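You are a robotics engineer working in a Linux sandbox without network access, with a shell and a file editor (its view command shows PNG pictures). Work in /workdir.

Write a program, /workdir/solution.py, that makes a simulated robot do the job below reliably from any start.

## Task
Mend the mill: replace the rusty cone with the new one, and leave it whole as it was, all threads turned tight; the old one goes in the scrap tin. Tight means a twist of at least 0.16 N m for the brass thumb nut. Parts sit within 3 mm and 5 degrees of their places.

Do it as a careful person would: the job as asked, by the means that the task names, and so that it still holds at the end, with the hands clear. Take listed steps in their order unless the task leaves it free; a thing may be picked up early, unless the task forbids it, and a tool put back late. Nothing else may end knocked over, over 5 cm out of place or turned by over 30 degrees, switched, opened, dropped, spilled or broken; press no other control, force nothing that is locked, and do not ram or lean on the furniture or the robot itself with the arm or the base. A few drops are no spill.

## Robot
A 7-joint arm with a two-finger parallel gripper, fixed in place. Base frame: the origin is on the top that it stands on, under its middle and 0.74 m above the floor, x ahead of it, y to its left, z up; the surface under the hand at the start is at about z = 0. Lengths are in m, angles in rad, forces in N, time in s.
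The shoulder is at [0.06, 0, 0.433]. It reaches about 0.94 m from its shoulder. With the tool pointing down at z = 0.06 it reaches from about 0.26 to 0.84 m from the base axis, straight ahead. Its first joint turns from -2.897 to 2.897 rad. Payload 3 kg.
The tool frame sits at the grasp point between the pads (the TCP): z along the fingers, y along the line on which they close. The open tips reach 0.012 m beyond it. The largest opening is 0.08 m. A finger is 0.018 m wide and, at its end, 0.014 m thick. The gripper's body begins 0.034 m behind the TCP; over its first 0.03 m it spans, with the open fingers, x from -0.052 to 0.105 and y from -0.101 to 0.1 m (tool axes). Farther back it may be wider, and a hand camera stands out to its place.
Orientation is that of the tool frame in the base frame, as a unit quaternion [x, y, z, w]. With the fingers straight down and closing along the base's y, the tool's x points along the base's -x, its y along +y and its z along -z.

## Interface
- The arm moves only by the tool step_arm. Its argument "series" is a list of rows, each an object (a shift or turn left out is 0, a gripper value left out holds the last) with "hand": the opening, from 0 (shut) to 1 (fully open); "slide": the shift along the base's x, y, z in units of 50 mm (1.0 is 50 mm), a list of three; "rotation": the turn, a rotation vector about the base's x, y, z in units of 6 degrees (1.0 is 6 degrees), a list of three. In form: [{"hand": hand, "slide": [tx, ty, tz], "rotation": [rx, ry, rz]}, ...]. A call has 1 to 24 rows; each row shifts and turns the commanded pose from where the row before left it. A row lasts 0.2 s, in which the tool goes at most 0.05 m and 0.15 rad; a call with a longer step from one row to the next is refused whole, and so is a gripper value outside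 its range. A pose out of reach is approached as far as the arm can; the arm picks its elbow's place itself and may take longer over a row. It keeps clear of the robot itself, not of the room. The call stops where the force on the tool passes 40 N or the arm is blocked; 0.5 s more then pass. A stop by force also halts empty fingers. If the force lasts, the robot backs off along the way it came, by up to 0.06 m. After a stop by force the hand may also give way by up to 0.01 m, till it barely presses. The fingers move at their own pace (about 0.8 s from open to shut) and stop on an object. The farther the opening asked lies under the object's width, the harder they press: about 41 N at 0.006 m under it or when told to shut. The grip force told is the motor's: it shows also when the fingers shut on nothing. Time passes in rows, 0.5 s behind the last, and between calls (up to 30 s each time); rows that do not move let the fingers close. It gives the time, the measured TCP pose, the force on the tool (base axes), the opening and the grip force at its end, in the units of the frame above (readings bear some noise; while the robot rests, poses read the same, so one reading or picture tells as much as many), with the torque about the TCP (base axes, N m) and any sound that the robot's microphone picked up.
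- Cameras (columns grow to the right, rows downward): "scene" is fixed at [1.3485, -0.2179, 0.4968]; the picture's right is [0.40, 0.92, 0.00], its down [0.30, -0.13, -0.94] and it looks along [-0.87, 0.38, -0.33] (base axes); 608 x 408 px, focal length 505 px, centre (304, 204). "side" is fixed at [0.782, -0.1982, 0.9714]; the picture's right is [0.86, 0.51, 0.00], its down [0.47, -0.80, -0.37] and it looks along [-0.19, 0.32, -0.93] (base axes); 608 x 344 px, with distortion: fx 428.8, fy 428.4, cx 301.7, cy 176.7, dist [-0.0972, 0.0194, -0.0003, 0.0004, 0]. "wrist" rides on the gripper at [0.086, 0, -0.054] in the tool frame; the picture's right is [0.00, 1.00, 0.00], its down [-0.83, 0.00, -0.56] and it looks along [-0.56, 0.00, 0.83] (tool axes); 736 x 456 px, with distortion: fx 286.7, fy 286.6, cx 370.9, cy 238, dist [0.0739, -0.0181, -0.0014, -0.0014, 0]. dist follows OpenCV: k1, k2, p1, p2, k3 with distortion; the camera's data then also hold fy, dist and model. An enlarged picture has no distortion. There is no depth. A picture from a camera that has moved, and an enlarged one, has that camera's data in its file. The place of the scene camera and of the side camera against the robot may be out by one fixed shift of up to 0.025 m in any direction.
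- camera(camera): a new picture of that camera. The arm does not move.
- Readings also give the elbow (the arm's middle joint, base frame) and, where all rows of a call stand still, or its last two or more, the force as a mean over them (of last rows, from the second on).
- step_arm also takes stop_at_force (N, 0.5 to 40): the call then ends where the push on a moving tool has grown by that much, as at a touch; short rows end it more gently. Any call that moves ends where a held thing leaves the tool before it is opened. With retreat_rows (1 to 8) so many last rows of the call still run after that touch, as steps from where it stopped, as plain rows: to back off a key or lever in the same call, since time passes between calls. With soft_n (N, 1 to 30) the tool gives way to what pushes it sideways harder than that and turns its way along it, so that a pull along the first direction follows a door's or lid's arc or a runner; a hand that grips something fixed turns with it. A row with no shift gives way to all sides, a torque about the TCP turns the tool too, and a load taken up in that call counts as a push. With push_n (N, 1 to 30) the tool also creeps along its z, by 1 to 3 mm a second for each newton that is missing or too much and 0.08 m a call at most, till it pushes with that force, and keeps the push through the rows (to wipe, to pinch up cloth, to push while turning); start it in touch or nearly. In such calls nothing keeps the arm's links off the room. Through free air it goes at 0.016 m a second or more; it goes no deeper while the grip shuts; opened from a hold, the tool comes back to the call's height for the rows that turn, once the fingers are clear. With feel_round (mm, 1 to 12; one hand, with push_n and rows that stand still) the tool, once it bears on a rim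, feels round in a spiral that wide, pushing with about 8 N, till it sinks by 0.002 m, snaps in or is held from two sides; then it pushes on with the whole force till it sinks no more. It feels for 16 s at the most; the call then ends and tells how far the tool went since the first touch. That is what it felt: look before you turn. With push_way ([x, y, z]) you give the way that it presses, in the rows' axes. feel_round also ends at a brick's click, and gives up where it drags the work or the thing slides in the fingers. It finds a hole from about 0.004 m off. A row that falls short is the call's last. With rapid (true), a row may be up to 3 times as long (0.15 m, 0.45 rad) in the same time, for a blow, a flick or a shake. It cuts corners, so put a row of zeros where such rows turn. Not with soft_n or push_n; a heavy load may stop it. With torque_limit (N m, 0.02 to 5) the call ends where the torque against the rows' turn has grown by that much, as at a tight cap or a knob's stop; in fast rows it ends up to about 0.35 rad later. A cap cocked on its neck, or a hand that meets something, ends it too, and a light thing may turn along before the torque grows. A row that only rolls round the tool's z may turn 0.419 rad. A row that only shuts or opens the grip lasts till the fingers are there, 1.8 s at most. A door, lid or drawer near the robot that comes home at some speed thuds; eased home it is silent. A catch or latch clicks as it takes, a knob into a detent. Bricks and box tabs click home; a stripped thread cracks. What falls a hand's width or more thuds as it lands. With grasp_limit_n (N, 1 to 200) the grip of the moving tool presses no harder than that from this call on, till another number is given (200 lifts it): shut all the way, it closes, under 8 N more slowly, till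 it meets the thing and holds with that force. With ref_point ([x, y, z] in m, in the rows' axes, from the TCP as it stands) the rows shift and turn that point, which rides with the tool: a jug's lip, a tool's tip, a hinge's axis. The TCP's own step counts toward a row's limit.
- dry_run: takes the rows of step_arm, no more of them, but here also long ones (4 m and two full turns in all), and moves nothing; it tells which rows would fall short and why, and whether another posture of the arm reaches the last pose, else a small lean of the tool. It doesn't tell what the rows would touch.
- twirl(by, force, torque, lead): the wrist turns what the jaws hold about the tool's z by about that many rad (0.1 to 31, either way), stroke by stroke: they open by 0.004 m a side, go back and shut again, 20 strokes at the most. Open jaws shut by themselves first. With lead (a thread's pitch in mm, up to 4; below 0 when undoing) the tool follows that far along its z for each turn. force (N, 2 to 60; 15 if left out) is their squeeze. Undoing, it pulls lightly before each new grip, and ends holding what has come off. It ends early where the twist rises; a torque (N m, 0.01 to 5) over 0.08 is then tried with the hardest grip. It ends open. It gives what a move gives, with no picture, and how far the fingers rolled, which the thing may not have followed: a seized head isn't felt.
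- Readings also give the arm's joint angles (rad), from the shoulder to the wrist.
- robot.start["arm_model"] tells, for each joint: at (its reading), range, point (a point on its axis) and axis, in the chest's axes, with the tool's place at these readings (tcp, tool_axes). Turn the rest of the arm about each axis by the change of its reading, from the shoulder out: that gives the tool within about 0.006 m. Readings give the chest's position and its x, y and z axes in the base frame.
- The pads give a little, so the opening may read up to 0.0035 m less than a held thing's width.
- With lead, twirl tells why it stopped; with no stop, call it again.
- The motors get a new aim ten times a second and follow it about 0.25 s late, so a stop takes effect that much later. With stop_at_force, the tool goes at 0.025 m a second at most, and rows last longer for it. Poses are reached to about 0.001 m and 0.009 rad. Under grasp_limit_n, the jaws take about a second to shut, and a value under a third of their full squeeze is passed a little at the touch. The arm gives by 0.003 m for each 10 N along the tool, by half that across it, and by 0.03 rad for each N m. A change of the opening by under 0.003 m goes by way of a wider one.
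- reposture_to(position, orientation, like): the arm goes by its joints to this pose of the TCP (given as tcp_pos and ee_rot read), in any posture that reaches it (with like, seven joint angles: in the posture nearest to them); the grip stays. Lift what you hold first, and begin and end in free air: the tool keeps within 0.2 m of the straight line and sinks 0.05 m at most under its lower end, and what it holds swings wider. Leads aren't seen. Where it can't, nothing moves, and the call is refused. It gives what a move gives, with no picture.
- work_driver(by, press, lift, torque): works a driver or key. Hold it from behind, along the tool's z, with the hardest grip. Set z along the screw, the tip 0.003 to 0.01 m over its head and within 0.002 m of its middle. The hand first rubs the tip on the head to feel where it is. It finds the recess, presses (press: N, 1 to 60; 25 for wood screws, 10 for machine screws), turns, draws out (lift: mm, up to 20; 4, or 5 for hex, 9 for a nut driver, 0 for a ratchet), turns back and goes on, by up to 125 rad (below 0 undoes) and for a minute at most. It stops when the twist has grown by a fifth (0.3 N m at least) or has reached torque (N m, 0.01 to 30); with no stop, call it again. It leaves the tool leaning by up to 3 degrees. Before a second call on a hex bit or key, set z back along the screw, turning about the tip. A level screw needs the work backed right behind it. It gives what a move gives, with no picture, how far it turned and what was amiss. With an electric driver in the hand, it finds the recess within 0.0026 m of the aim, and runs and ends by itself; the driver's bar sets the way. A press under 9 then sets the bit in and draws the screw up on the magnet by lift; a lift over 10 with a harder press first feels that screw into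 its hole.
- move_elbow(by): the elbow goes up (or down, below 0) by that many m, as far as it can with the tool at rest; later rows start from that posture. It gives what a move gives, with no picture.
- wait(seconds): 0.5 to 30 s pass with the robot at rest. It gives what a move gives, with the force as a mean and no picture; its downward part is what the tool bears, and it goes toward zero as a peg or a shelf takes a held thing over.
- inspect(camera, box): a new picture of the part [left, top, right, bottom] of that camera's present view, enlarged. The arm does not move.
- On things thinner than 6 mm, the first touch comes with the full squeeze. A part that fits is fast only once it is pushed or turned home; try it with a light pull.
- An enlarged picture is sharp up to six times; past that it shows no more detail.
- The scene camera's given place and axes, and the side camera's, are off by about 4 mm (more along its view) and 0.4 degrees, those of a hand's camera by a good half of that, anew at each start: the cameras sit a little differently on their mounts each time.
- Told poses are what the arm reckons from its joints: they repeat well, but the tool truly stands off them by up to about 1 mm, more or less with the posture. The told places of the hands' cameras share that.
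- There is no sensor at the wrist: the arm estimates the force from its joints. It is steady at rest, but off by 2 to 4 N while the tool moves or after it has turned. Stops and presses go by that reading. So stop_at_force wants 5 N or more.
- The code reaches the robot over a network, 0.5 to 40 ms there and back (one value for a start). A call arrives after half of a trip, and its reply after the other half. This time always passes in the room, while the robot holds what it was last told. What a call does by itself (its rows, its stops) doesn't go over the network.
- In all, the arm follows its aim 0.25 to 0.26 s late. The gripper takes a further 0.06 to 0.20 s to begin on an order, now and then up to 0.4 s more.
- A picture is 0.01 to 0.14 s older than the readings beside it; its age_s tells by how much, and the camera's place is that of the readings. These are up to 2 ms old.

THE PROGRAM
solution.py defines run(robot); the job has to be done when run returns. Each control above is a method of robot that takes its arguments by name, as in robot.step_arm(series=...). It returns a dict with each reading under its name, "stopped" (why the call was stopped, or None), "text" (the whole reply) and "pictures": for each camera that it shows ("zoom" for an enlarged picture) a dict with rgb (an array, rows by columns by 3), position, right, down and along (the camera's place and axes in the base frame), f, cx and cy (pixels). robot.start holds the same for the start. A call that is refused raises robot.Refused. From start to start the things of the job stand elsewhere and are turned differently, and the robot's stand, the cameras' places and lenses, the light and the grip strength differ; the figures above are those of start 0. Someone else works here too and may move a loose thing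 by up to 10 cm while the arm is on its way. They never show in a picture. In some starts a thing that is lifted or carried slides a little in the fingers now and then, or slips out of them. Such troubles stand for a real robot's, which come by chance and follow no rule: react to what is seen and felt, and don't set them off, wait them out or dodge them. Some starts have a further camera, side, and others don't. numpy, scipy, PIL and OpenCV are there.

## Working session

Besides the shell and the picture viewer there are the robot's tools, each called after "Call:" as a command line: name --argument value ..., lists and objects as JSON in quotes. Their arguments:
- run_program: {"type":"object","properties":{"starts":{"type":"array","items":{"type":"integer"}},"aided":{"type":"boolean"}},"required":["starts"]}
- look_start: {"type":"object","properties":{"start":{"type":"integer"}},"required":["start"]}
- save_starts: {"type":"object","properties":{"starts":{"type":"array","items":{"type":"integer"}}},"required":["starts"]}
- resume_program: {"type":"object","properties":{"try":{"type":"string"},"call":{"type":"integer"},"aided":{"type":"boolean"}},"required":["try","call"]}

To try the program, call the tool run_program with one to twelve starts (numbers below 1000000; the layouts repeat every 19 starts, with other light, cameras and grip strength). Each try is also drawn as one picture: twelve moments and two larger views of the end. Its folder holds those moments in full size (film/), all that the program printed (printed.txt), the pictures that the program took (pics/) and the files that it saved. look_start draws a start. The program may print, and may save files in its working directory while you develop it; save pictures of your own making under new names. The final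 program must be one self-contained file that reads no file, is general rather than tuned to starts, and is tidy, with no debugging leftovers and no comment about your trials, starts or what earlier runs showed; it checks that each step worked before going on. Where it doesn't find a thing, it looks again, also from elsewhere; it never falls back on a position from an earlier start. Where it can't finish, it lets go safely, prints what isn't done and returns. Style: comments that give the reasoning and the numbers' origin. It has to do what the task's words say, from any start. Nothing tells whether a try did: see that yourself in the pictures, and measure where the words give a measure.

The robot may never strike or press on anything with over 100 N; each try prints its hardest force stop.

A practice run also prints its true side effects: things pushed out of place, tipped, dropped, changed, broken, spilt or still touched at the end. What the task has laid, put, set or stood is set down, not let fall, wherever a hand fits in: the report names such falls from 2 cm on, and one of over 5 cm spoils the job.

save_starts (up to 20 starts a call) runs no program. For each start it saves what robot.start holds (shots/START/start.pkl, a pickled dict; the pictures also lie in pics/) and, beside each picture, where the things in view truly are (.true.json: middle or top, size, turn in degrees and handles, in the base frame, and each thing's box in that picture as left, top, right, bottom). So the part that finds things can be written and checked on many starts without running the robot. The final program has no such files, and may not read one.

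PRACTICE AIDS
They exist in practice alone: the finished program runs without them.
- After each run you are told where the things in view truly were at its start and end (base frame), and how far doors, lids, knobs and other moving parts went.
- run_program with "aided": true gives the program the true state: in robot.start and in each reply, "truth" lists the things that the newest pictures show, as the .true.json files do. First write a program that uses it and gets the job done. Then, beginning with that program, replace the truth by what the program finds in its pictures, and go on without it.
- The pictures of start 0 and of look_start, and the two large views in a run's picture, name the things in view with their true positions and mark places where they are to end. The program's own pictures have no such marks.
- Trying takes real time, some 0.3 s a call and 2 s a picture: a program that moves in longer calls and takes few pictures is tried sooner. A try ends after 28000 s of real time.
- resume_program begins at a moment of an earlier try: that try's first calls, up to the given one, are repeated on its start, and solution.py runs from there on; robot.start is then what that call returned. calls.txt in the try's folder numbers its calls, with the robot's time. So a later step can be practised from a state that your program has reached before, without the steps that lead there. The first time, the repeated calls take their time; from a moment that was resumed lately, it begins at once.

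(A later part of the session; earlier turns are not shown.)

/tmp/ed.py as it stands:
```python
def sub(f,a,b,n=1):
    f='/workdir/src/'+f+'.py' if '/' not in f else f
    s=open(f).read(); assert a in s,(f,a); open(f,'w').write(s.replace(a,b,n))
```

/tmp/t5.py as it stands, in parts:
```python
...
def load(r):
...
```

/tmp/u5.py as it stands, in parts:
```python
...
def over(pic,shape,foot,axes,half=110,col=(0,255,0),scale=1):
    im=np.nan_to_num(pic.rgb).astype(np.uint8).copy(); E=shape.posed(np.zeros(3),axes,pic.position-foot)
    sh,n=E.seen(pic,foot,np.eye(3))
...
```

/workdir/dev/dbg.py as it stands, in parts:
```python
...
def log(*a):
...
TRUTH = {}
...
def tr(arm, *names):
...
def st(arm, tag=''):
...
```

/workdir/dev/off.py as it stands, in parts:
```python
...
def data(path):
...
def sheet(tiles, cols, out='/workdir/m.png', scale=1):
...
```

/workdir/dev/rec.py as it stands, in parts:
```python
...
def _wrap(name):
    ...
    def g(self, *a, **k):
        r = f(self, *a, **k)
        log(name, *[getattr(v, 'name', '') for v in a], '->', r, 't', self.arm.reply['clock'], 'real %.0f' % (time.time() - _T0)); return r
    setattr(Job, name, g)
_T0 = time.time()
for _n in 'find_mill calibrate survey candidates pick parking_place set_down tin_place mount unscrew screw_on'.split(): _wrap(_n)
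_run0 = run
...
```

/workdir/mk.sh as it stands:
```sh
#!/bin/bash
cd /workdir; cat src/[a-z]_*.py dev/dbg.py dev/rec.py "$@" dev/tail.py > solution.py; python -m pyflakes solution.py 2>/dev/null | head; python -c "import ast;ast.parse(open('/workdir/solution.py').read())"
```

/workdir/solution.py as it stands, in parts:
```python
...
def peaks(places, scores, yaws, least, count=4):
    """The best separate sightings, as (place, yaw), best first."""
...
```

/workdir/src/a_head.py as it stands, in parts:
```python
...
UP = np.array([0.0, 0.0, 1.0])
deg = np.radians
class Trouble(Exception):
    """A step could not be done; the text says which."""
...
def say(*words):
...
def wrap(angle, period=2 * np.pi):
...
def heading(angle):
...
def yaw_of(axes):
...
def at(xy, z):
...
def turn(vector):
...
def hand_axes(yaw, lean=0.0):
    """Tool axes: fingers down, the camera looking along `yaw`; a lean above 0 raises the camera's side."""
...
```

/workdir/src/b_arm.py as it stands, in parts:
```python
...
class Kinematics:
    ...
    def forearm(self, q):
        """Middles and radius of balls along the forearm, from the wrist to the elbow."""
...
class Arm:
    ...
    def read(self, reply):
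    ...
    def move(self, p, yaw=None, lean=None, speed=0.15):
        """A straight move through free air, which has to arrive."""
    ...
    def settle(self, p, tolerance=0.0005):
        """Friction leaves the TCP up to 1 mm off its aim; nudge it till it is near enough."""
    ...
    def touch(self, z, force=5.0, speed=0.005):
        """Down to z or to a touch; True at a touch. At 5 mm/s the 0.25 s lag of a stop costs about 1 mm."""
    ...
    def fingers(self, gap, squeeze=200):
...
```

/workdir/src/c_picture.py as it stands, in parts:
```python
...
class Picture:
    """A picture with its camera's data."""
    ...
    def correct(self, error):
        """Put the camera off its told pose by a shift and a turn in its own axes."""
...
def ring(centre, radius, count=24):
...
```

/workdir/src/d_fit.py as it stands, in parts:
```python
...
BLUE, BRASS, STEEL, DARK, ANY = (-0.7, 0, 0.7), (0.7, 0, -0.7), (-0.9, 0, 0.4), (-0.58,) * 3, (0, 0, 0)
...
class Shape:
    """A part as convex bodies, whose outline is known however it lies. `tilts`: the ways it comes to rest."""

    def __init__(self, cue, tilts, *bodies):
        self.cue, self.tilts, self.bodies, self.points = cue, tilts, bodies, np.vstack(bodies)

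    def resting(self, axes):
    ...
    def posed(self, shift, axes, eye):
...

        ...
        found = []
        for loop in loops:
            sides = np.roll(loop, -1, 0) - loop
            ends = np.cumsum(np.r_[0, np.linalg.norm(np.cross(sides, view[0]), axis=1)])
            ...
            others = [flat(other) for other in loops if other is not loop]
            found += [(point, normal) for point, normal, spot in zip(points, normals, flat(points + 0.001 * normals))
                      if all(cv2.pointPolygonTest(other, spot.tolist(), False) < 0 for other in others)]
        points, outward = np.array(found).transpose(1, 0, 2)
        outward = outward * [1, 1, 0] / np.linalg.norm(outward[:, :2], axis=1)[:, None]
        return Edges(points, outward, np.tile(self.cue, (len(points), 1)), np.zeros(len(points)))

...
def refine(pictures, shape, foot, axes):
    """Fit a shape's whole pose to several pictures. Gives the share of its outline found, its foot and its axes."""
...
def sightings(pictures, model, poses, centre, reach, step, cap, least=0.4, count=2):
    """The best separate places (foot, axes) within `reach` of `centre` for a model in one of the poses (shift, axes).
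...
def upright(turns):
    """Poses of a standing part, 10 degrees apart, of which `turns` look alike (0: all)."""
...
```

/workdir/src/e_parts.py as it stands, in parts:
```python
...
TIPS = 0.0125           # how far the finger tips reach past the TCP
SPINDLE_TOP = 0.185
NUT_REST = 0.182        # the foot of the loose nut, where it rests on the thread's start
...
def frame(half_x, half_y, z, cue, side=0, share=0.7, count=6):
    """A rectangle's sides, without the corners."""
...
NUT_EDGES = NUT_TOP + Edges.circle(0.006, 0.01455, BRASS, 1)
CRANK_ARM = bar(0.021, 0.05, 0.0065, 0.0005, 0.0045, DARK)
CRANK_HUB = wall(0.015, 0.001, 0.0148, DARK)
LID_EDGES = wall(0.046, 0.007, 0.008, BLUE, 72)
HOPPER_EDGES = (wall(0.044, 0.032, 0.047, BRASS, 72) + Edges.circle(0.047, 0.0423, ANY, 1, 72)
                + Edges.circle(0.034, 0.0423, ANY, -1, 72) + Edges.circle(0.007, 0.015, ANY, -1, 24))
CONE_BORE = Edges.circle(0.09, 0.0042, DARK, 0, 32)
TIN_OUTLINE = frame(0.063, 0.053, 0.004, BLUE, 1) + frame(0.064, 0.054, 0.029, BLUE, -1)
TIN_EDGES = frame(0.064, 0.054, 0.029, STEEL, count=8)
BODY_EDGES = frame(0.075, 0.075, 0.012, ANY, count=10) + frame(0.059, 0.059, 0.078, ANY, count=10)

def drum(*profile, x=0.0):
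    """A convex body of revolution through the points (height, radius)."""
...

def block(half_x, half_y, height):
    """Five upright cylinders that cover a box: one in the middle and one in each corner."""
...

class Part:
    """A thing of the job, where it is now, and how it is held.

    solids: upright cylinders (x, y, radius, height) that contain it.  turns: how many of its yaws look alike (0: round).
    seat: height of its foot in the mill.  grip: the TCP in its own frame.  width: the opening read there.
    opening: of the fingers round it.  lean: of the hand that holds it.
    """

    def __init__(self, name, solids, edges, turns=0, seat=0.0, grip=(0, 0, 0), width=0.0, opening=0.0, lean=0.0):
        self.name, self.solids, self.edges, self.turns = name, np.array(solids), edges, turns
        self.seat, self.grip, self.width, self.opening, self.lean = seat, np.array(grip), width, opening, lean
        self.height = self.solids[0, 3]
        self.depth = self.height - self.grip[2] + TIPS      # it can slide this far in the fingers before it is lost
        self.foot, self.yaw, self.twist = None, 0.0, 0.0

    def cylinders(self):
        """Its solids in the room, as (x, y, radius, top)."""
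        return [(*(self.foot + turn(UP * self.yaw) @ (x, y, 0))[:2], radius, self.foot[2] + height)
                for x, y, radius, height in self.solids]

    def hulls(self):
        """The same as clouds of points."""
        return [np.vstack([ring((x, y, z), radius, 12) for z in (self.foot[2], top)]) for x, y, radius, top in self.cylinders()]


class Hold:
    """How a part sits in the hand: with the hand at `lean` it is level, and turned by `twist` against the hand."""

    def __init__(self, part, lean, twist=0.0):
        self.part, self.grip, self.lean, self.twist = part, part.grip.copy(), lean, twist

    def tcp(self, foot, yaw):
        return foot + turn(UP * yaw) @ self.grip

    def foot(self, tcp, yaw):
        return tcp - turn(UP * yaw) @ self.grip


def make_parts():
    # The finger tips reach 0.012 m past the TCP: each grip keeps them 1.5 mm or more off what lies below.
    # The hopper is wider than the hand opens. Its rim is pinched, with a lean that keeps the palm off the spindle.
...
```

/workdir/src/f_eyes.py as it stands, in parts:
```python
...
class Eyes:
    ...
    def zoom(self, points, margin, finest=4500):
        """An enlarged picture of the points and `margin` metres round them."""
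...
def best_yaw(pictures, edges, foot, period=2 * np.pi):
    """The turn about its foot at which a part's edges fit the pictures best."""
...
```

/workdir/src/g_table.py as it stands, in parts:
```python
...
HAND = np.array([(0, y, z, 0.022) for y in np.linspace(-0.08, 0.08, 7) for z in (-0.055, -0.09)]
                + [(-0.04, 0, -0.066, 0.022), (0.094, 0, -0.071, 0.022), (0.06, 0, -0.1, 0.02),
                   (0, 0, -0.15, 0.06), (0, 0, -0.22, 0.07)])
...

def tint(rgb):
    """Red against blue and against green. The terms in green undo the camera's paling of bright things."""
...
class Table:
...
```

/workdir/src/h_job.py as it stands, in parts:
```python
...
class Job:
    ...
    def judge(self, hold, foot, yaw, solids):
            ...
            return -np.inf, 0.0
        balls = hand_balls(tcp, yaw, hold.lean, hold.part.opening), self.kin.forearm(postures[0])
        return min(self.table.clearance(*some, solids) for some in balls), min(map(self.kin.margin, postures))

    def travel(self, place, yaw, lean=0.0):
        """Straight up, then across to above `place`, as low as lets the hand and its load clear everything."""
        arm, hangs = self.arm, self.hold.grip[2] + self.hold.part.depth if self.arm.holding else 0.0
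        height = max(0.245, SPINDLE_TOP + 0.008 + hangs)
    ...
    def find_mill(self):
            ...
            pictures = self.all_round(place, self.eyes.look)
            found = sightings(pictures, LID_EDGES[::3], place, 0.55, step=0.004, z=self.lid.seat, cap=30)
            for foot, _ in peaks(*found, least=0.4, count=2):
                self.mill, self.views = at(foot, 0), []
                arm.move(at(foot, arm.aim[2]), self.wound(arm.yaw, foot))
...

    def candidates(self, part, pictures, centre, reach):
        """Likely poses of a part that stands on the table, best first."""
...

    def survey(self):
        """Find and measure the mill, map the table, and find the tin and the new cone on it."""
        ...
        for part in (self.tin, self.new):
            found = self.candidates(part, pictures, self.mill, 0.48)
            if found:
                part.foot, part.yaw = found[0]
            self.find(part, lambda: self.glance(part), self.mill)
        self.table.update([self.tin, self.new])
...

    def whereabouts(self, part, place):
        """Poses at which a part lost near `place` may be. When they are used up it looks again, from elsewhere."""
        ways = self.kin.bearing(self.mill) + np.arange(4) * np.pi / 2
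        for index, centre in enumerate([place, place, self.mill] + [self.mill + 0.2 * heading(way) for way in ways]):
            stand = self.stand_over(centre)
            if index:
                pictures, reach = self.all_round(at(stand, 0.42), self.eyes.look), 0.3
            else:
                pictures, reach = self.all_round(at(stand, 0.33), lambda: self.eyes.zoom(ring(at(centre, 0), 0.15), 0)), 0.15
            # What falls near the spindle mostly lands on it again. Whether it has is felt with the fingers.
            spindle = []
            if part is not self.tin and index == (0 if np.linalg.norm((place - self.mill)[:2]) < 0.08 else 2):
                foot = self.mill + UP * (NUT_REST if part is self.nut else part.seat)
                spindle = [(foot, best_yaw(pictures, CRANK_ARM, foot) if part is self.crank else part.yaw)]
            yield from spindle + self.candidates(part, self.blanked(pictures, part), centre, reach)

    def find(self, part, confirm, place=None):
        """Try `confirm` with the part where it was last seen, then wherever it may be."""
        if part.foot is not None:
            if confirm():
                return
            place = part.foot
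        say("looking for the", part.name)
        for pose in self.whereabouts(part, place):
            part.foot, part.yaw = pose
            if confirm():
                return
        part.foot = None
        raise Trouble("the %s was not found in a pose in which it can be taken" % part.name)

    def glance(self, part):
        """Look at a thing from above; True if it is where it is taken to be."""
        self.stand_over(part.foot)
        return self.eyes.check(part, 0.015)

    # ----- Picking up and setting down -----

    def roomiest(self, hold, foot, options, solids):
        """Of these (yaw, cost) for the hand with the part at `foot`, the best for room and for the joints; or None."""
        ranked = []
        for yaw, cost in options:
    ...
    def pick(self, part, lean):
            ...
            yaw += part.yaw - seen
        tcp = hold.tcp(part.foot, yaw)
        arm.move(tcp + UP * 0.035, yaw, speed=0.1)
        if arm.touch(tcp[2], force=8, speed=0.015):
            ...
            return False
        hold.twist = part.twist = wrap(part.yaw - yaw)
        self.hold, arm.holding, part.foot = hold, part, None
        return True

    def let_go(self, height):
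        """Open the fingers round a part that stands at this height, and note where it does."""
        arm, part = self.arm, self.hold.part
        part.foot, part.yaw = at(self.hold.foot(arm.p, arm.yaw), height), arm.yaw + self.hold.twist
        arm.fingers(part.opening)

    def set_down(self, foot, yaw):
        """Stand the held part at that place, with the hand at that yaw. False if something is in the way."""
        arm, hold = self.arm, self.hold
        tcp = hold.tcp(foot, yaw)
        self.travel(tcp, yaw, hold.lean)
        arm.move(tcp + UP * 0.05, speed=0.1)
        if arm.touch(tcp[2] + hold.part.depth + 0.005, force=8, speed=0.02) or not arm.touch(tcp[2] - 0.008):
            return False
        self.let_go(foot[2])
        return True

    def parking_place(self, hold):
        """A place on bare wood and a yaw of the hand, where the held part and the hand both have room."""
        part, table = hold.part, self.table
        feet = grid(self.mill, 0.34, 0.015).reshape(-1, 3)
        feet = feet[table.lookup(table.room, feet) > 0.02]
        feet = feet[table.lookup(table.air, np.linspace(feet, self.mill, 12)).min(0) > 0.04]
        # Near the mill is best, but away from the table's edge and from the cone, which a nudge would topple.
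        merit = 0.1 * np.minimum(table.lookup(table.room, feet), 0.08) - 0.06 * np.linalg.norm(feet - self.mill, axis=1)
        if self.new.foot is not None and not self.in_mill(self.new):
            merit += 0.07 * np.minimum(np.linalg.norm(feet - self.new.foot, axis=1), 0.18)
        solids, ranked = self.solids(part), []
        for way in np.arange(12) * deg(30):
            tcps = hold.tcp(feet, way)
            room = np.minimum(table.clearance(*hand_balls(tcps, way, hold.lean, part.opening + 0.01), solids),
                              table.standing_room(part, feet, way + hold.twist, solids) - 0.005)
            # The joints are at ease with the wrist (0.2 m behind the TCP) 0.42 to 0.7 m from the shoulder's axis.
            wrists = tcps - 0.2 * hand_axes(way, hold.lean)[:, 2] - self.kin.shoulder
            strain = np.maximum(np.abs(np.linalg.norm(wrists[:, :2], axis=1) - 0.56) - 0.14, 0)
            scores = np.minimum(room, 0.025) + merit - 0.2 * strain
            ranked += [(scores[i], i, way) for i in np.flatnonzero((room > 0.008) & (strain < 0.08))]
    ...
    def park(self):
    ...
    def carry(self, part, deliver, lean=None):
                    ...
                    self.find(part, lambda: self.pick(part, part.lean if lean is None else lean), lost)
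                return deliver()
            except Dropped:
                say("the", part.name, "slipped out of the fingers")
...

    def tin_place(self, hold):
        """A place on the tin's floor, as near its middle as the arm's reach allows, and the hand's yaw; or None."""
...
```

View /workdir/m.png

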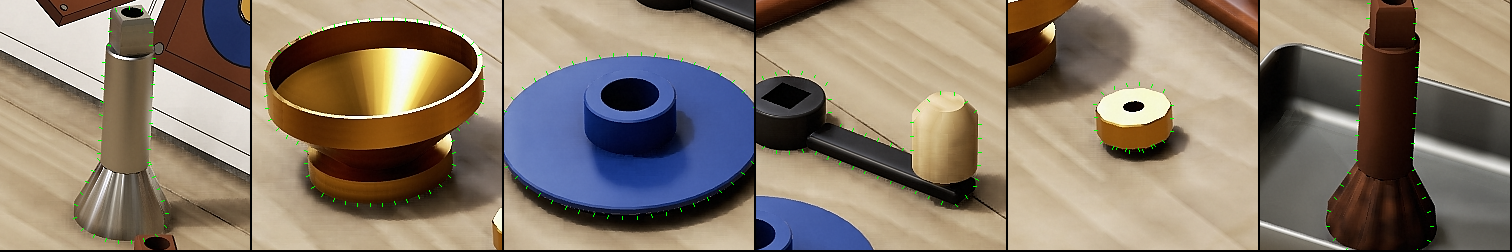

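```bash
cd /workdir && python - <<'E'
import sys; sys.path.insert(0,'/tmp')
from ed import sub
f='d_fit'
sub(f,'''    def __init__(self, cue, tilts, *bodies):
        self.cue, self.tilts, self.bodies, self.points = cue, tilts, bodies, np.vstack(bodies)
''','''    def __init__(self, tilts, *bodies):
        self.tilts, (self.cues, self.bodies) = tilts, zip(*bodies)
        self.points = np.vstack(self.bodies)
''')
sub(f,"        for loop in loops:\n","        for loop, cue in zip(loops, self.cues):\n")
sub(f,"found += [(point, normal) for","found += [(point, normal, cue) for")
sub(f,"points, outward = np.array(found)","points, outward, cues = np.array(found)")
sub(f,"np.tile(self.cue, (len(points), 1)), np.zeros(len(points)))","cues, np.zeros(len(points)))")
s=open('/workdir/src/e_parts.py').read(); i=s.index('def drum('); k=s.index('def block(')
s=s[:i]+'''def drum(cue, *profile, x=0.0):
    """A convex body of revolution through the points (height, radius)."""
    return cue, np.vstack([ring((x, 0, height), radius) for height, radius in profile])


def tipped(*angles):
    return [(0, angle, 0) for angle in angles]


# A fallen part lies on its side or its back, or leans on something: these are its likely tilts in degrees.
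NUT_SHAPE = Shape(tipped(25, 90, 180), drum(BRASS, (0, 0.009), (0.004, 0.009)), drum(BRASS, (0.004, 0.0146), (0.016, 0.0146)))
CRANK_SHAPE = Shape(tipped(-20, 20, 165) + [(angle, 0, 0) for angle in (-90, -30, 30, 90)],
                    drum(DARK, (0, 0.015), (0.016, 0.015)),
                    (DARK, np.array(list(product((0, 0.08), (-0.0065, 0.0065), (0, 0.005))))),
                    drum(ANY, (0.008, 0.012), (0.03, 0.012), (0.038, 0.006), x=0.072))
LID_SHAPE = Shape(tipped(12, 26, 42), drum(BLUE, (0, 0.041), (0.005, 0.046), (0.008, 0.046)),
                  drum(BLUE, (0.008, 0.015), (0.023, 0.015)))
HOPPER_SHAPE = Shape(tipped(11, 28, 47, 66), drum(BRASS, (0, 0.03), (0.01, 0.03)),
                     drum(BRASS, (0.012, 0.02), (0.032, 0.044), (0.047, 0.044)))
CONE_SHAPE = Shape(tipped(20, 70, 82, 97), drum(ANY, (0, 0.0177), (0.003, 0.0177), (0.027, 0.0092)),
                   drum(ANY, (0.027, 0.0092), (0.074, 0.0092)), drum(ANY, (0.074, 0.0075), (0.09, 0.0075)))


'''+s[k:]
i=s.index('class Part:')
s=s[:i]+'''class Part:
    """A thing of the job, where it is now, and how it is held.

    solids: upright cylinders (x, y, radius, height) that contain it.  turns: how many of its yaws look alike (0: round).
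    seat: height of its foot in the mill.  grip: the TCP in its own frame.  width: the opening read there.
    opening: of the fingers round it.  lean: of the hand that holds it.  slack: how far the hand may lean otherwise.
    """

    def __init__(self, name, solids, edges, shape=None, turns=0, seat=0.0, grip=(0, 0, 0), width=0.0, opening=0.0,
                 lean=0.0, slack=np.pi):
        self.name, self.solids, self.edges, self.shape, self.turns = name, np.array(solids), edges, shape, turns
        self.seat, self.grip, self.width, self.opening, self.lean, self.slack = seat, np.array(grip), width, opening, lean, slack
        self.height = self.solids[0, 3]
        self.depth = self.height - self.grip[2] + TIPS      # it can slide this far in the fingers before it is lost
        self.foot, self.yaw, self.twist = None, 0.0, 0.0

    def cylinders(self):
        """Its solids in the room, as (x, y, radius, top)."""
        return [(*(self.foot + turn(UP * self.yaw) @ (x, y, 0))[:2], radius, self.foot[2] + height)
                for x, y, radius, height in self.solids]

    def hulls(self):
        """The same as clouds of points."""
        return [np.vstack([ring((x, y, z), radius, 12) for z in (self.foot[2], top)]) for x, y, radius, top in self.cylinders()]


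class Hold:
    """How a part sits in the hand: with the hand at `lean` it stands, turned by `twist` against the hand."""

    def __init__(self, part, lean, twist=0.0, grip=None):
        self.part, self.lean, self.twist, self.grip = part, lean, twist, part.grip if grip is None else grip
        self.hangs = self.grip[2] + part.depth      # below the TCP, at the most

    def tcp(self, foot, yaw):
        return foot + turn(UP * yaw) @ self.grip

    def foot(self, tcp, yaw):
        return tcp - turn(UP * yaw) @ self.grip


def make_parts():
    # Each grip keeps the finger tips 1.5 mm or more off what lies below.
    # The hopper is wider than the hand opens. Its rim is pinched, with a lean that keeps the palm off the spindle.
    # A cone is held by its round shaft, as deep as the palm allows over the spindle.
    cone = dict(solids=[(0, 0, 0.018, 0.09)], edges=CONE_BORE, shape=CONE_SHAPE,
                seat=0.083, grip=(0, 0, 0.075), width=0.018, opening=0.034)
    return (Part("nut", [(0, 0, 0.015, 0.016)], NUT_EDGES, NUT_SHAPE,
                 seat=0.174, grip=(0, 0, 0.014), width=0.029, opening=0.045),
            Part("crank", [(0, 0, 0.015, 0.016), (0.026, 0, 0.011, 0.005), (0.046, 0, 0.011, 0.005), (0.072, 0, 0.013, 0.04)],
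                 CRANK_HUB + CRANK_ARM, CRANK_SHAPE, turns=1, seat=0.157, grip=(0, 0, 0.014), width=0.029, opening=0.045),
            Part("lid", [(0, 0, 0.015, 0.023), (0, 0, 0.046, 0.009)], LID_EDGES, LID_SHAPE,
                 seat=0.134, grip=(0, 0, 0.023), width=0.029, opening=0.048, slack=deg(16)),
            Part("hopper", [(0, 0, 0.044, 0.047)], HOPPER_EDGES, HOPPER_SHAPE,
                 seat=0.093, grip=(0.0018, -0.0425, 0.0475), width=0.004, opening=0.016, lean=deg(45), slack=deg(21)),
            Part("rusty cone", **cone),
            Part("new cone", **cone),
            Part("tin", block(0.066, 0.056, 0.03), TIN_EDGES, turns=2),
            Part("mill", block(0.075, 0.075, 0.012) + block(0.06, 0.06, 0.08) + [(0, 0, 0.005, SPINDLE_TOP)], BODY_EDGES, turns=4))
'''
open('/workdir/src/e_parts.py','w').write(s)

f='h_job'
sub(f,"self.hold.grip[2] + self.hold.part.depth if self.arm.holding","self.hold.hangs if self.arm.holding")
sub(f,'''            found = sightings(pictures, LID_EDGES[::3], place, 0.55, step=0.004, z=self.lid.seat, cap=30)
            for foot, _ in peaks(*found, least=0.4, count=2):
''','''            for foot, _ in sightings(pictures, LID_EDGES[::3], upright(0), at(place, self.lid.seat), 0.55, 0.004, 30):
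''')
s=open('/workdir/src/h_job.py').read(); i=s.index('    def candidates('); k=s.index('    def survey(')
s=s[:i]+'''    def standing(self, part, pictures, centre, reach):
        """Likely poses (foot, axes) of a part that stands on the table, best first."""
        edges, step, cap = part.edges[::3], 0.003, 30
        if part is self.tin:
            edges, step, cap = TIN_OUTLINE, 0.006, 20
        elif part.edges is CONE_BORE:
            edges, step, cap = CONE_BORE[::2], 0.002, 120
        found = sightings(pictures, edges, upright(part.turns), centre, reach, step, cap, count=30)
        return [pose for pose in found if self.table.lookup(self.table.top, pose[0])][:2]

'''+s[k:]
s=s.replace('''            found = self.candidates(part, pictures, self.mill, 0.48)
            if found:
                part.foot, part.yaw = found[0]
''','''            for foot, axes in self.standing(part, pictures, self.mill, 0.48)[:1]:
                part.foot, part.yaw = foot, yaw_of(axes)
''')
i=s.index('    def whereabouts('); k=s.index('    def glance(')
s=s[:i]+'''    def whereabouts(self, part, place):
        """Poses at which a part lost near `place` may be. When they are used up it looks again, farther and farther off."""
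        centres = [at(place, 0) + 0.2 * (i * heading(0) + j * heading(np.pi / 3)) for i, j in product(range(-2, 3), repeat=2)]
        centres = sorted(centres + [at(place, 0) + 0.03 * heading(0)], key=lambda centre: np.linalg.norm(centre - at(place, 0)))
        felt = part is self.tin or self.new.foot is None and part is self.new and self.in_mill(self.rusty)
        for centre in centres:
            if self.table.lookup(self.table.signed(self.table.top), centre) < -0.05:
                continue
            pictures = self.all_round(at(self.stand_over(centre), 0.33), lambda: self.eyes.zoom(ring(centre, 0.15), 0))
            if not felt and np.linalg.norm(centre - self.mill) < 0.12:
                # What falls near the spindle mostly lands on it again: the hopper maybe askew, the rest in reach of the usual grip.
                felt, foot = True, self.mill + UP * (NUT_REST if part is self.nut else part.seat)
                if part is self.hopper:
                    yield from locate(pictures, part.shape, foot, 0.03)
                yield foot, turn(UP * (best_yaw(pictures, CRANK_ARM, foot) if part is self.crank else part.yaw))
            yield from self.standing(part, self.blanked(pictures, part), centre, 0.15)
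            if part.shape:
                yield from locate(pictures, part.shape, centre, 0.15)

    def find(self, part, confirm, place=None):
        """Try `confirm` with the part where it was last seen, then wherever it may be. If it has fallen over, stand it up."""
        for _ in range(4):
            if part.foot is not None:
                if confirm():
                    return
                place = part.foot
            say("looking for the", part.name)
            for foot, axes in self.whereabouts(part, place):
                part.foot, part.yaw = foot, yaw_of(axes)
                log('   pose', part.name, foot, 'tilt %.0f' % np.degrees(np.arccos(np.clip(axes[2, 2], -1, 1)))); tr(self.arm, part.name)
                if axes[2, 2] > np.cos(deg(5)):
                    if confirm():
                        return
                elif part is self.rusty and self.in_tin(foot + axes @ part.shape.points.mean(0)):
                    return
                elif self.pick_askew(part, foot, axes):
                    self.park()
                    break
            else:
                break
        part.foot = None
        raise Trouble("the %s was not found in a pose in which it can be taken" % part.name)

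'''+s[k:]
i=s.index('        tcp = hold.tcp(part.foot, yaw)\n        arm.move(tcp + UP * 0.035'); k=s.index('    def let_go(')
s=s[:i]+'''        hold.twist = part.twist = wrap(part.yaw - yaw)
        return self.grasp(hold, hold.tcp(part.foot, yaw), yaw, part.width)

    def grasp(self, hold, tcp, yaw, width):
        """Come down on the part and shut the fingers. False if they land on something or read another width."""
        arm, part = self.arm, hold.part
        arm.move(tcp + UP * 0.035, yaw, speed=0.1)
        if arm.touch(tcp[2], force=8, speed=0.015):
            st(arm, 'touched')
            if arm.p[2] > tcp[2] + 0.006:
                return False
            tcp = at(tcp, arm.p[2] + 0.002)
        arm.settle(tcp)
        if abs(arm.fingers(0) - width) > 0.003:
            st(arm, 'width')
            arm.fingers(part.opening)
            return False
        self.hold, arm.holding, part.foot = hold, part, None
        return True

    def pick_askew(self, part, foot, axes):
        """Take a part that leans or lies, in such a way that leaning the hand the other way stands it up.

        The fingers close along the level line about which it has tipped.
        """
        way, tilt, plans = np.arctan2(axes[1, 2], axes[0, 2]), np.arccos(axes[2, 2]), []
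        leans, solids = deg(np.arange(-65, 66, 5)), self.solids(part)
        for yaw, tilt in ((self.wound(way, foot), tilt), (self.wound(way + np.pi, foot), -tilt)):
            own = turn([0, -tilt, 0]) @ turn(-UP * yaw) @ axes      # the part's turn against the hand, once it stands
            grip, width = part.grip, part.width
            if part.shape is CONE_SHAPE:
                grip = UP * 0.062       # nearer its weight
            elif part is self.crank and abs(own[1, 0]) > 0.6:
                grip, width = own @ (0.072, 0, 0.024), 0.0235       # its arm is in a finger's way at the hub: take the knob
            grip = turn([0, tilt, 0]) @ grip
            grip[2] = max(grip[2], 0.0155 - foot[2])        # a leaning finger's corner reaches 0.015 m down
            points = part.shape.points @ (turn(-UP * yaw) @ axes).T - grip
            for lean in leans[np.abs(wrap(leans - tilt - part.lean)) <= part.slack]:
                room, ease = self.judge(Hold(part, lean, grip=grip), foot, yaw, solids)
                if room < -0.01:
                    continue
                for last in leans:
                    swing = turn([0, last - lean, 0])
                    hold = Hold(part, last, yaw_of(own), at(swing @ grip, max(-(points @ swing.T)[:, 2].min(), 0.015)))
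                    hold.hangs = np.linalg.norm(points, axis=1).max()
                    if headroom(hold.grip[2], last) > 0:
                        cost = abs(wrap(tilt + last - lean)) + 0.15 * (abs(lean - part.lean) + abs(last - part.lean))
                        plans.append((cost - 15 * min(room, 0.02) - 0.5 * min(ease, 0.6), yaw, lean, foot + turn(UP * yaw) @ grip, width, hold))
        if not plans:
            return False
        _, yaw, lean, tcp, width, hold = min(plans, key=lambda plan: plan[0])
        log('   askew', part.name, 'cost %.2f' % _, 'yaw, lean, last', np.degrees([yaw, lean, hold.lean]), tcp, hold.grip)
        self.travel(tcp, yaw, lean)
        self.arm.fingers(part.opening + 0.006)
        self.arm.move(tcp + UP * 0.06, speed=0.1)
        return self.grasp(hold, tcp, yaw, width)

'''+s[k:]
s=s.replace('''        balls = hand_balls(tcp, yaw, hold.lean, hold.part.opening), self.kin.forearm(postures[0])
''','''        balls = hand_balls(tcp, yaw, hold.lean, hold.part.opening), self.kin.forearm(postures[0])
        if headroom(tcp[2], hold.lean) < 0 or balls[1][0][0, 2] < balls[1][1]:
            return -np.inf, 0.0
''')
s=s.replace('''                return deliver()
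            except Dropped''','''                return deliver() if self.arm.holding else True
            except Dropped''')
s=s.replace('''    def tin_place(self''','''    def in_tin(self, point):
        return np.all(np.abs((point - self.tin.foot) @ turn(UP * self.tin.yaw)) < (0.055, 0.045, 0.035))

    def tin_place(self''')
s=s.replace("not arm.touch(tcp[2] - 0.008):\n            return False\n        self.let_go(foot[2])","not arm.touch(tcp[2] - 0.012):\n            return False\n        self.let_go(foot[2])")
open('/workdir/src/h_job.py','w').write(s)
sub('g_table','''def tint(rgb):''','''def headroom(height, lean):
    """How far the hand's body keeps off the table, beyond 4 mm, with the TCP at that height."""
    return np.min(height + HAND[:, :3] @ hand_axes(0, lean)[2] - HAND[:, 3]) - 0.004


def tint(rgb):''')
sub('/workdir/dev/rec.py',"candidates pick parking_place","standing pick pick_askew parking_place")
sub('/workdir/dev/rec.py',"log(name, *[getattr(v, 'name', '') for v in a], '->', r,","log(name, *[getattr(v, 'name', '') for v in a], '->', [f[0][:2] for f in r] if isinstance(r, list) else r,")
s=open('/workdir/dev/rec.py').read()
s+='''
LOC = []
_locate = locate
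def locate(pictures, shape, centre, reach):
    t0 = time.time(); r = _locate(pictures, shape, centre, reach)
    name = [k for k, v in globals().items() if v is shape][0]
    LOC.append(dict(shape=name, centre=centre, reach=reach, out=r, truth=dict(TRUTH), pics=[dict(png=cv2.imencode('.png', np.nan_to_num(p.rgb).astype(np.uint8))[1], mask=np.packbits(np.isnan(p.rgb[..., 0])), **{k: getattr(p, k) for k in ('position', 'axes', 'focal', 'centre', 'dist', 'size')}) for p in pictures]))
    pickle.dump(LOC, open('loc.pkl', 'wb')); log('   locate', name, len(r), 'in %.1f s' % (time.time() - t0)); return r
'''
open('/workdir/dev/rec.py','w').write(s)
E
./mk.sh
cat > /tmp/u6.py <<'E'
import sys; sys.path.insert(0,'/tmp')
from u5 import *
r='/workdir/runs/033_start34'; R=pickle.load(open(r+'/rec.pkl','rb'))[-1]
fs=sorted(glob.glob(r+'/pics/*_zoom.png')); print([f[-12:-9] for f in fs])
fs=[f for f in fs if abs(json.load(open(f.replace('.png','.json')))['position'][2]-0.384)<0.005][:3]
pics=[Picture(data(f)).correct(R['error']) for f in fs]; c=np.array([0.4892,0.5519,0])
t=time.time(); out=locate(pics,LID_SHAPE,c,0.15); print(time.time()-t,out)
for foot,A in out: print(refine(pics,LID_SHAPE,foot,A)[0],foot+A@[0,0,0.0115],np.degrees(np.arccos(A[2,2]))); sheet([over(p,LID_SHAPE,foot,A) for p in pics],3)
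E
python /tmp/u6.py
```

```text
['013', '016', '018', '033', '035', '041', '044', '046', '169', '171', '174', '180', '195', '221', '235', '250']
1.5984878540039062 [(array([0.5025, 0.5446, 0.0155]), array([[-0.7172, -0.6568, -0.2329],
       [ 0.5576, -0.7413,  0.3734],
       [-0.4179,  0.1379,  0.8979]]))]
1.0 [0.4999 0.5489 0.0258] 26.110550852648288
```

```bash
cd /workdir && ls && wc -l src/*.py && cat mk.sh && cat src/a_head.py src/b_arm.py
```

```text
bak
dev
m.png
m_scene0.png
m_scene1.png
m_wrist0.png
m_wrist1.png
meas.py
mk.sh
mont.py
ortho.py
pics
runs
shots
show_truth.py
solution.py
src
start0
   52 src/a_head.py
  184 src/b_arm.py
   65 src/c_picture.py
  223 src/d_fit.py
  133 src/e_parts.py
  109 src/f_eyes.py
  105 src/g_table.py
  583 src/h_job.py
 1454 total
#!/bin/bash
cd /workdir; cat src/[a-z]_*.py dev/dbg.py dev/rec.py "$@" dev/tail.py > solution.py; python -m pyflakes solution.py 2>/dev/null | head; python -c "import ast;ast.parse(open('/workdir/solution.py').read())"
from contextlib import suppress
from itertools import product

import cv2
import numpy as np
from scipy import ndimage
from scipy.optimize import least_squares
from scipy.spatial.transform import Rotation

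UP = np.array([0.0, 0.0, 1.0])
deg = np.radians


class Trouble(Exception):
    """A step could not be done; the text says which."""


class Dropped(Trouble):
    """The held part has left the fingers."""


def say(*words):
    print(*words, flush=True)


def wrap(angle, period=2 * np.pi):
    return (angle + period / 2) % period - period / 2


def heading(angle):
    return np.array([np.cos(angle), np.sin(angle), 0.0])


def yaw_of(axes):
    return np.arctan2(axes[1, 0], axes[0, 0])


def at(xy, z):
    return np.array([xy[0], xy[1], z], float)


def turn(vector):
    return cv2.Rodrigues(np.asarray(vector, float))[0]


def turn_of(matrix):
    return Rotation.from_matrix(matrix).as_rotvec()


def hand_axes(yaw, lean=0.0):
    """Tool axes: fingers down, the camera looking along `yaw`; a lean above 0 raises the camera's side."""
    return turn([0, 0, yaw]) @ turn([0, lean, 0]) @ np.diag([-1.0, 1.0, -1.0])


# ---------------------------------------------------------------------------------------------
# The arm
# ---------------------------------------------------------------------------------------------

class Kinematics:
    """The arm's own model, used to judge reach and to keep the elbow up."""

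    def __init__(self, start):
        model = start["arm_model"]
        origin, axes = np.array(start["chest position"]), np.array(start["chest axes"]).T
        self.zero = np.array(model["at"])
        self.low, self.high = np.array(model["range"]).T
        self.points = origin + np.array(model["point"]) @ axes.T
        self.axes = np.array(model["axis"]) @ axes.T
        self.axes /= np.linalg.norm(self.axes, axis=1)[:, None]
        self.tcp = origin + axes @ model["tcp"]
        self.tool = axes @ np.array(model["tool_axes"]).T
        self.shoulder = self.points[0]

    def bearing(self, p):
        return np.arctan2(p[1] - self.shoulder[1], p[0] - self.shoulder[0])

    def forward(self, q):
        """TCP, tool axes, and each joint's point and axis at the joint angles q."""
        R, t, points, axes = np.eye(3), np.zeros(3), [], []
        for point, axis, angle in zip(self.points, self.axes, q - self.zero):
            points.append(R @ point + t)
            axes.append(R @ axis)
            step = turn(axis * angle)
            t = t + R @ (point - step @ point)
            R = R @ step
        return R @ self.tcp + t, R @ self.tool, np.array(points), np.array(axes)

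    def posture(self, p, yaw, lean=0.0):
        """Elbow-up joint angles for a pose, or None. `yaw` counts whole turns: the last joint follows it."""
        goal, bearing = hand_axes(yaw, lean), self.bearing(p)
        roll = bearing - yaw
        q = np.array([bearing, 0.3, 0.0, 2.1, -lean * np.sin(roll), 0.7 + 0.7 * lean * np.cos(roll), roll])
        stiff = np.array([1.0, 1.0, 0.15, 1.0, 0.7, 1.0, 1.0])      # the third joint swings the elbow out
        for _ in range(40):
            tcp, axes, points, joints = self.forward(q)
            error = np.r_[p - tcp, 0.3 * cv2.Rodrigues(goal @ axes.T)[0].ravel()]
            if np.abs(error).max() < 3e-4:
                return q if self.margin(q) > 0.1 else None
            J = np.vstack([np.cross(joints, tcp - points).T, 0.3 * joints.T]) * stiff
            step = stiff * (J.T @ np.linalg.solve(J @ J.T + 2e-4 * np.eye(6), error))
            q = q + step * min(1.0, 0.4 / np.abs(step).max())
        return None

    def forearm(self, q):
        """Middles and radius of balls along the forearm, from the wrist to the elbow."""
        points = self.forward(q)[2]
        return np.linspace(points[4], points[3], 5), 0.07

    def margin(self, q):
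        """Least distance of a joint from its stop; an almost straight elbow (0.5 rad) counts as one."""
        return min((q - self.low).min(), (self.high - q).min(), q[3] - 0.5)


class Arm:
    """Moves to absolute poses. The robot takes shifts of its commanded pose, so that is tracked here."""

    def __init__(self, robot):
        self.robot, self.kin = robot, Kinematics(robot.start)
        self.holding = None
        self.read(robot.start)
        self.sync()

    def read(self, reply):
        self.reply = reply
        self.p = np.array(reply["tcp_pos"])
        self.R = Rotation.from_quat(reply["ee_rot"]).as_matrix()
        self.q = np.array(reply["joint angles"])
        self.gap = reply["finger_gap"]
        self.force = np.array(reply.get("mean force", reply["ft_force"]))
        return reply

    def sync(self):
        """Take the measured pose for the commanded one, as the robot does after a stop."""
        self.aim, self.aim_R = self.p.copy(), self.R
        guess = self.q[0] + self.q[2] * np.cos(self.q[1]) - self.q[6]
        self.yaw = guess + wrap(np.arctan2(-self.R[0, 1], self.R[1, 1]) - guess)
        self.lean = np.arctan2(self.R[2, 0], -self.R[2, 2])

    def send(self, poses, **options):
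        """Run through the poses (place, axes), a row each. True if the last one was reached."""
        rows = []
        for p, R in poses:
            rows.append({"slide": ((p - self.aim) / 0.05).tolist(),
                         "rotation": (turn_of(R @ self.aim_R.T) / deg(6)).tolist()})
            self.aim, self.aim_R = p, R
        stopped = False
        for first in range(0, len(rows), 24):
            reply = self.read(self.robot.step_arm(series=rows[first:first + 24], **options))
            stopped = bool(reply["stopped"]) or "out of reach" in reply["text"]
            if stopped:
                break
        off = np.linalg.norm(self.p - self.aim) > 0.004 or np.linalg.norm(turn_of(self.R @ self.aim_R.T)) > 0.04
        if stopped or off:
            self.sync()
        self.check_hold()
        return not (stopped or off)

    def check_hold(self):
        # The thinnest thing held is the hopper's rim, which reads 4 mm.
        if self.holding and (self.gap < 0.002 or "left the tool" in (self.reply["stopped"] or "")):
            name, self.holding = self.holding, None
            raise Dropped(name)

    def line(self, p, yaw=None, lean=None, speed=0.15, eased=True, **options):
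        """One straight move; eased moves start and end gently. True if it arrived."""
        p = np.array(p, float)
        start, end = np.r_[self.aim, self.yaw, self.lean], np.r_[p, self.yaw, self.lean]
        end[3:] = [old if new is None else new for old, new in zip(end[3:], (yaw, lean))]
        way = end - start
        # A row lasts 0.2 s and may turn 0.15 rad; an eased move peaks at pi / 2 of its mean pace.
        rows = max(np.linalg.norm(way[:3]) / min(0.2 * speed, 0.03), np.linalg.norm(way[3:]) / 0.085, 1)
        share = np.linspace(0, 1, int(np.ceil(rows)) + 1)[1:]
        if eased:
            share = (1 - np.cos(np.pi * share)) / 2
        steps = start + share[:, None] * way
        self.yaw, self.lean = end[3:]
        return self.send([(s[:3], hand_axes(s[3], s[4])) for s in steps], **options)

    def move(self, p, yaw=None, lean=None, speed=0.15):
        """A straight move through free air, which has to arrive."""
        yaw, lean = self.yaw if yaw is None else yaw, self.lean if lean is None else lean
        for _ in range(3):
            if self.line(p, yaw, lean, speed):
                return
            if "force" in (self.reply["stopped"] or ""):
                raise Trouble("the hand met something on its way")
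            if self.p[2] > 0.24:
                self.raise_elbow(0.0)
        raise Trouble("the arm cannot reach %s" % np.round(p, 3))

    def raise_elbow(self, slack=0.5):
        """The elbow wanders as the hand turns and travels; bring it back up, the hand staying in place."""
        q = self.kin.posture(self.aim, self.yaw, self.lean)
        if q is None or np.abs(q - self.q).max() <= slack:
            return
        yaw, lean, aim = self.yaw, self.lean, self.aim
        try:
            self.read(self.robot.reposture_to(position=aim.tolist(), like=q.tolist(),
                                              orientation=Rotation.from_matrix(hand_axes(yaw, lean)).as_quat().tolist()))
        except self.robot.Refused:
            return
        self.sync()
        self.check_hold()
        self.line(aim, yaw, lean)

    def settle(self, p, tolerance=0.0005):
        """Friction leaves the TCP up to 1 mm off its aim; nudge it till it is near enough."""
        p = np.array(p, float)
        for _ in range(4):
            error = p - self.p
            if np.linalg.norm(error[:2]) < tolerance and abs(error[2]) < 0.0008:
                break
            self.aim = p - 0.6 * error
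            self.send([(p, self.aim_R)])

    def touch(self, z, force=5.0, speed=0.005):
        """Down to z or to a touch; True at a touch. At 5 mm/s the 0.25 s lag of a stop costs about 1 mm."""
        return not self.line(at(self.aim, z), speed=speed, eased=False, stop_at_force=force)

    def feel_round(self, push):
        """Press straight down with `push` N and let the robot feel for the hole within 4 mm."""
        self.read(self.robot.step_arm(series=[{}] * 3, push_n=push, push_way=[0, 0, -1], feel_round=4))
        self.sync()
        self.check_hold()

    def roll(self, angle, rise=0.0, pace=0.4, **options):
        """Turn the upright hand about its own axis, in rows of `pace` rad."""
        share = np.linspace(0, 1, int(np.ceil(abs(angle) / pace)) + 1)[1:]
        poses = [(self.aim + UP * rise * s, turn(UP * angle * s) @ self.aim_R) for s in share]
        self.yaw += angle
        return self.send(poses, **options)

    def fingers(self, gap, squeeze=200):
        self.holding = None
        self.read(self.robot.step_arm(series=[{"hand": float(np.clip(gap / 0.08, 0, 1))}], grasp_limit_n=squeeze))
        return self.gap
```

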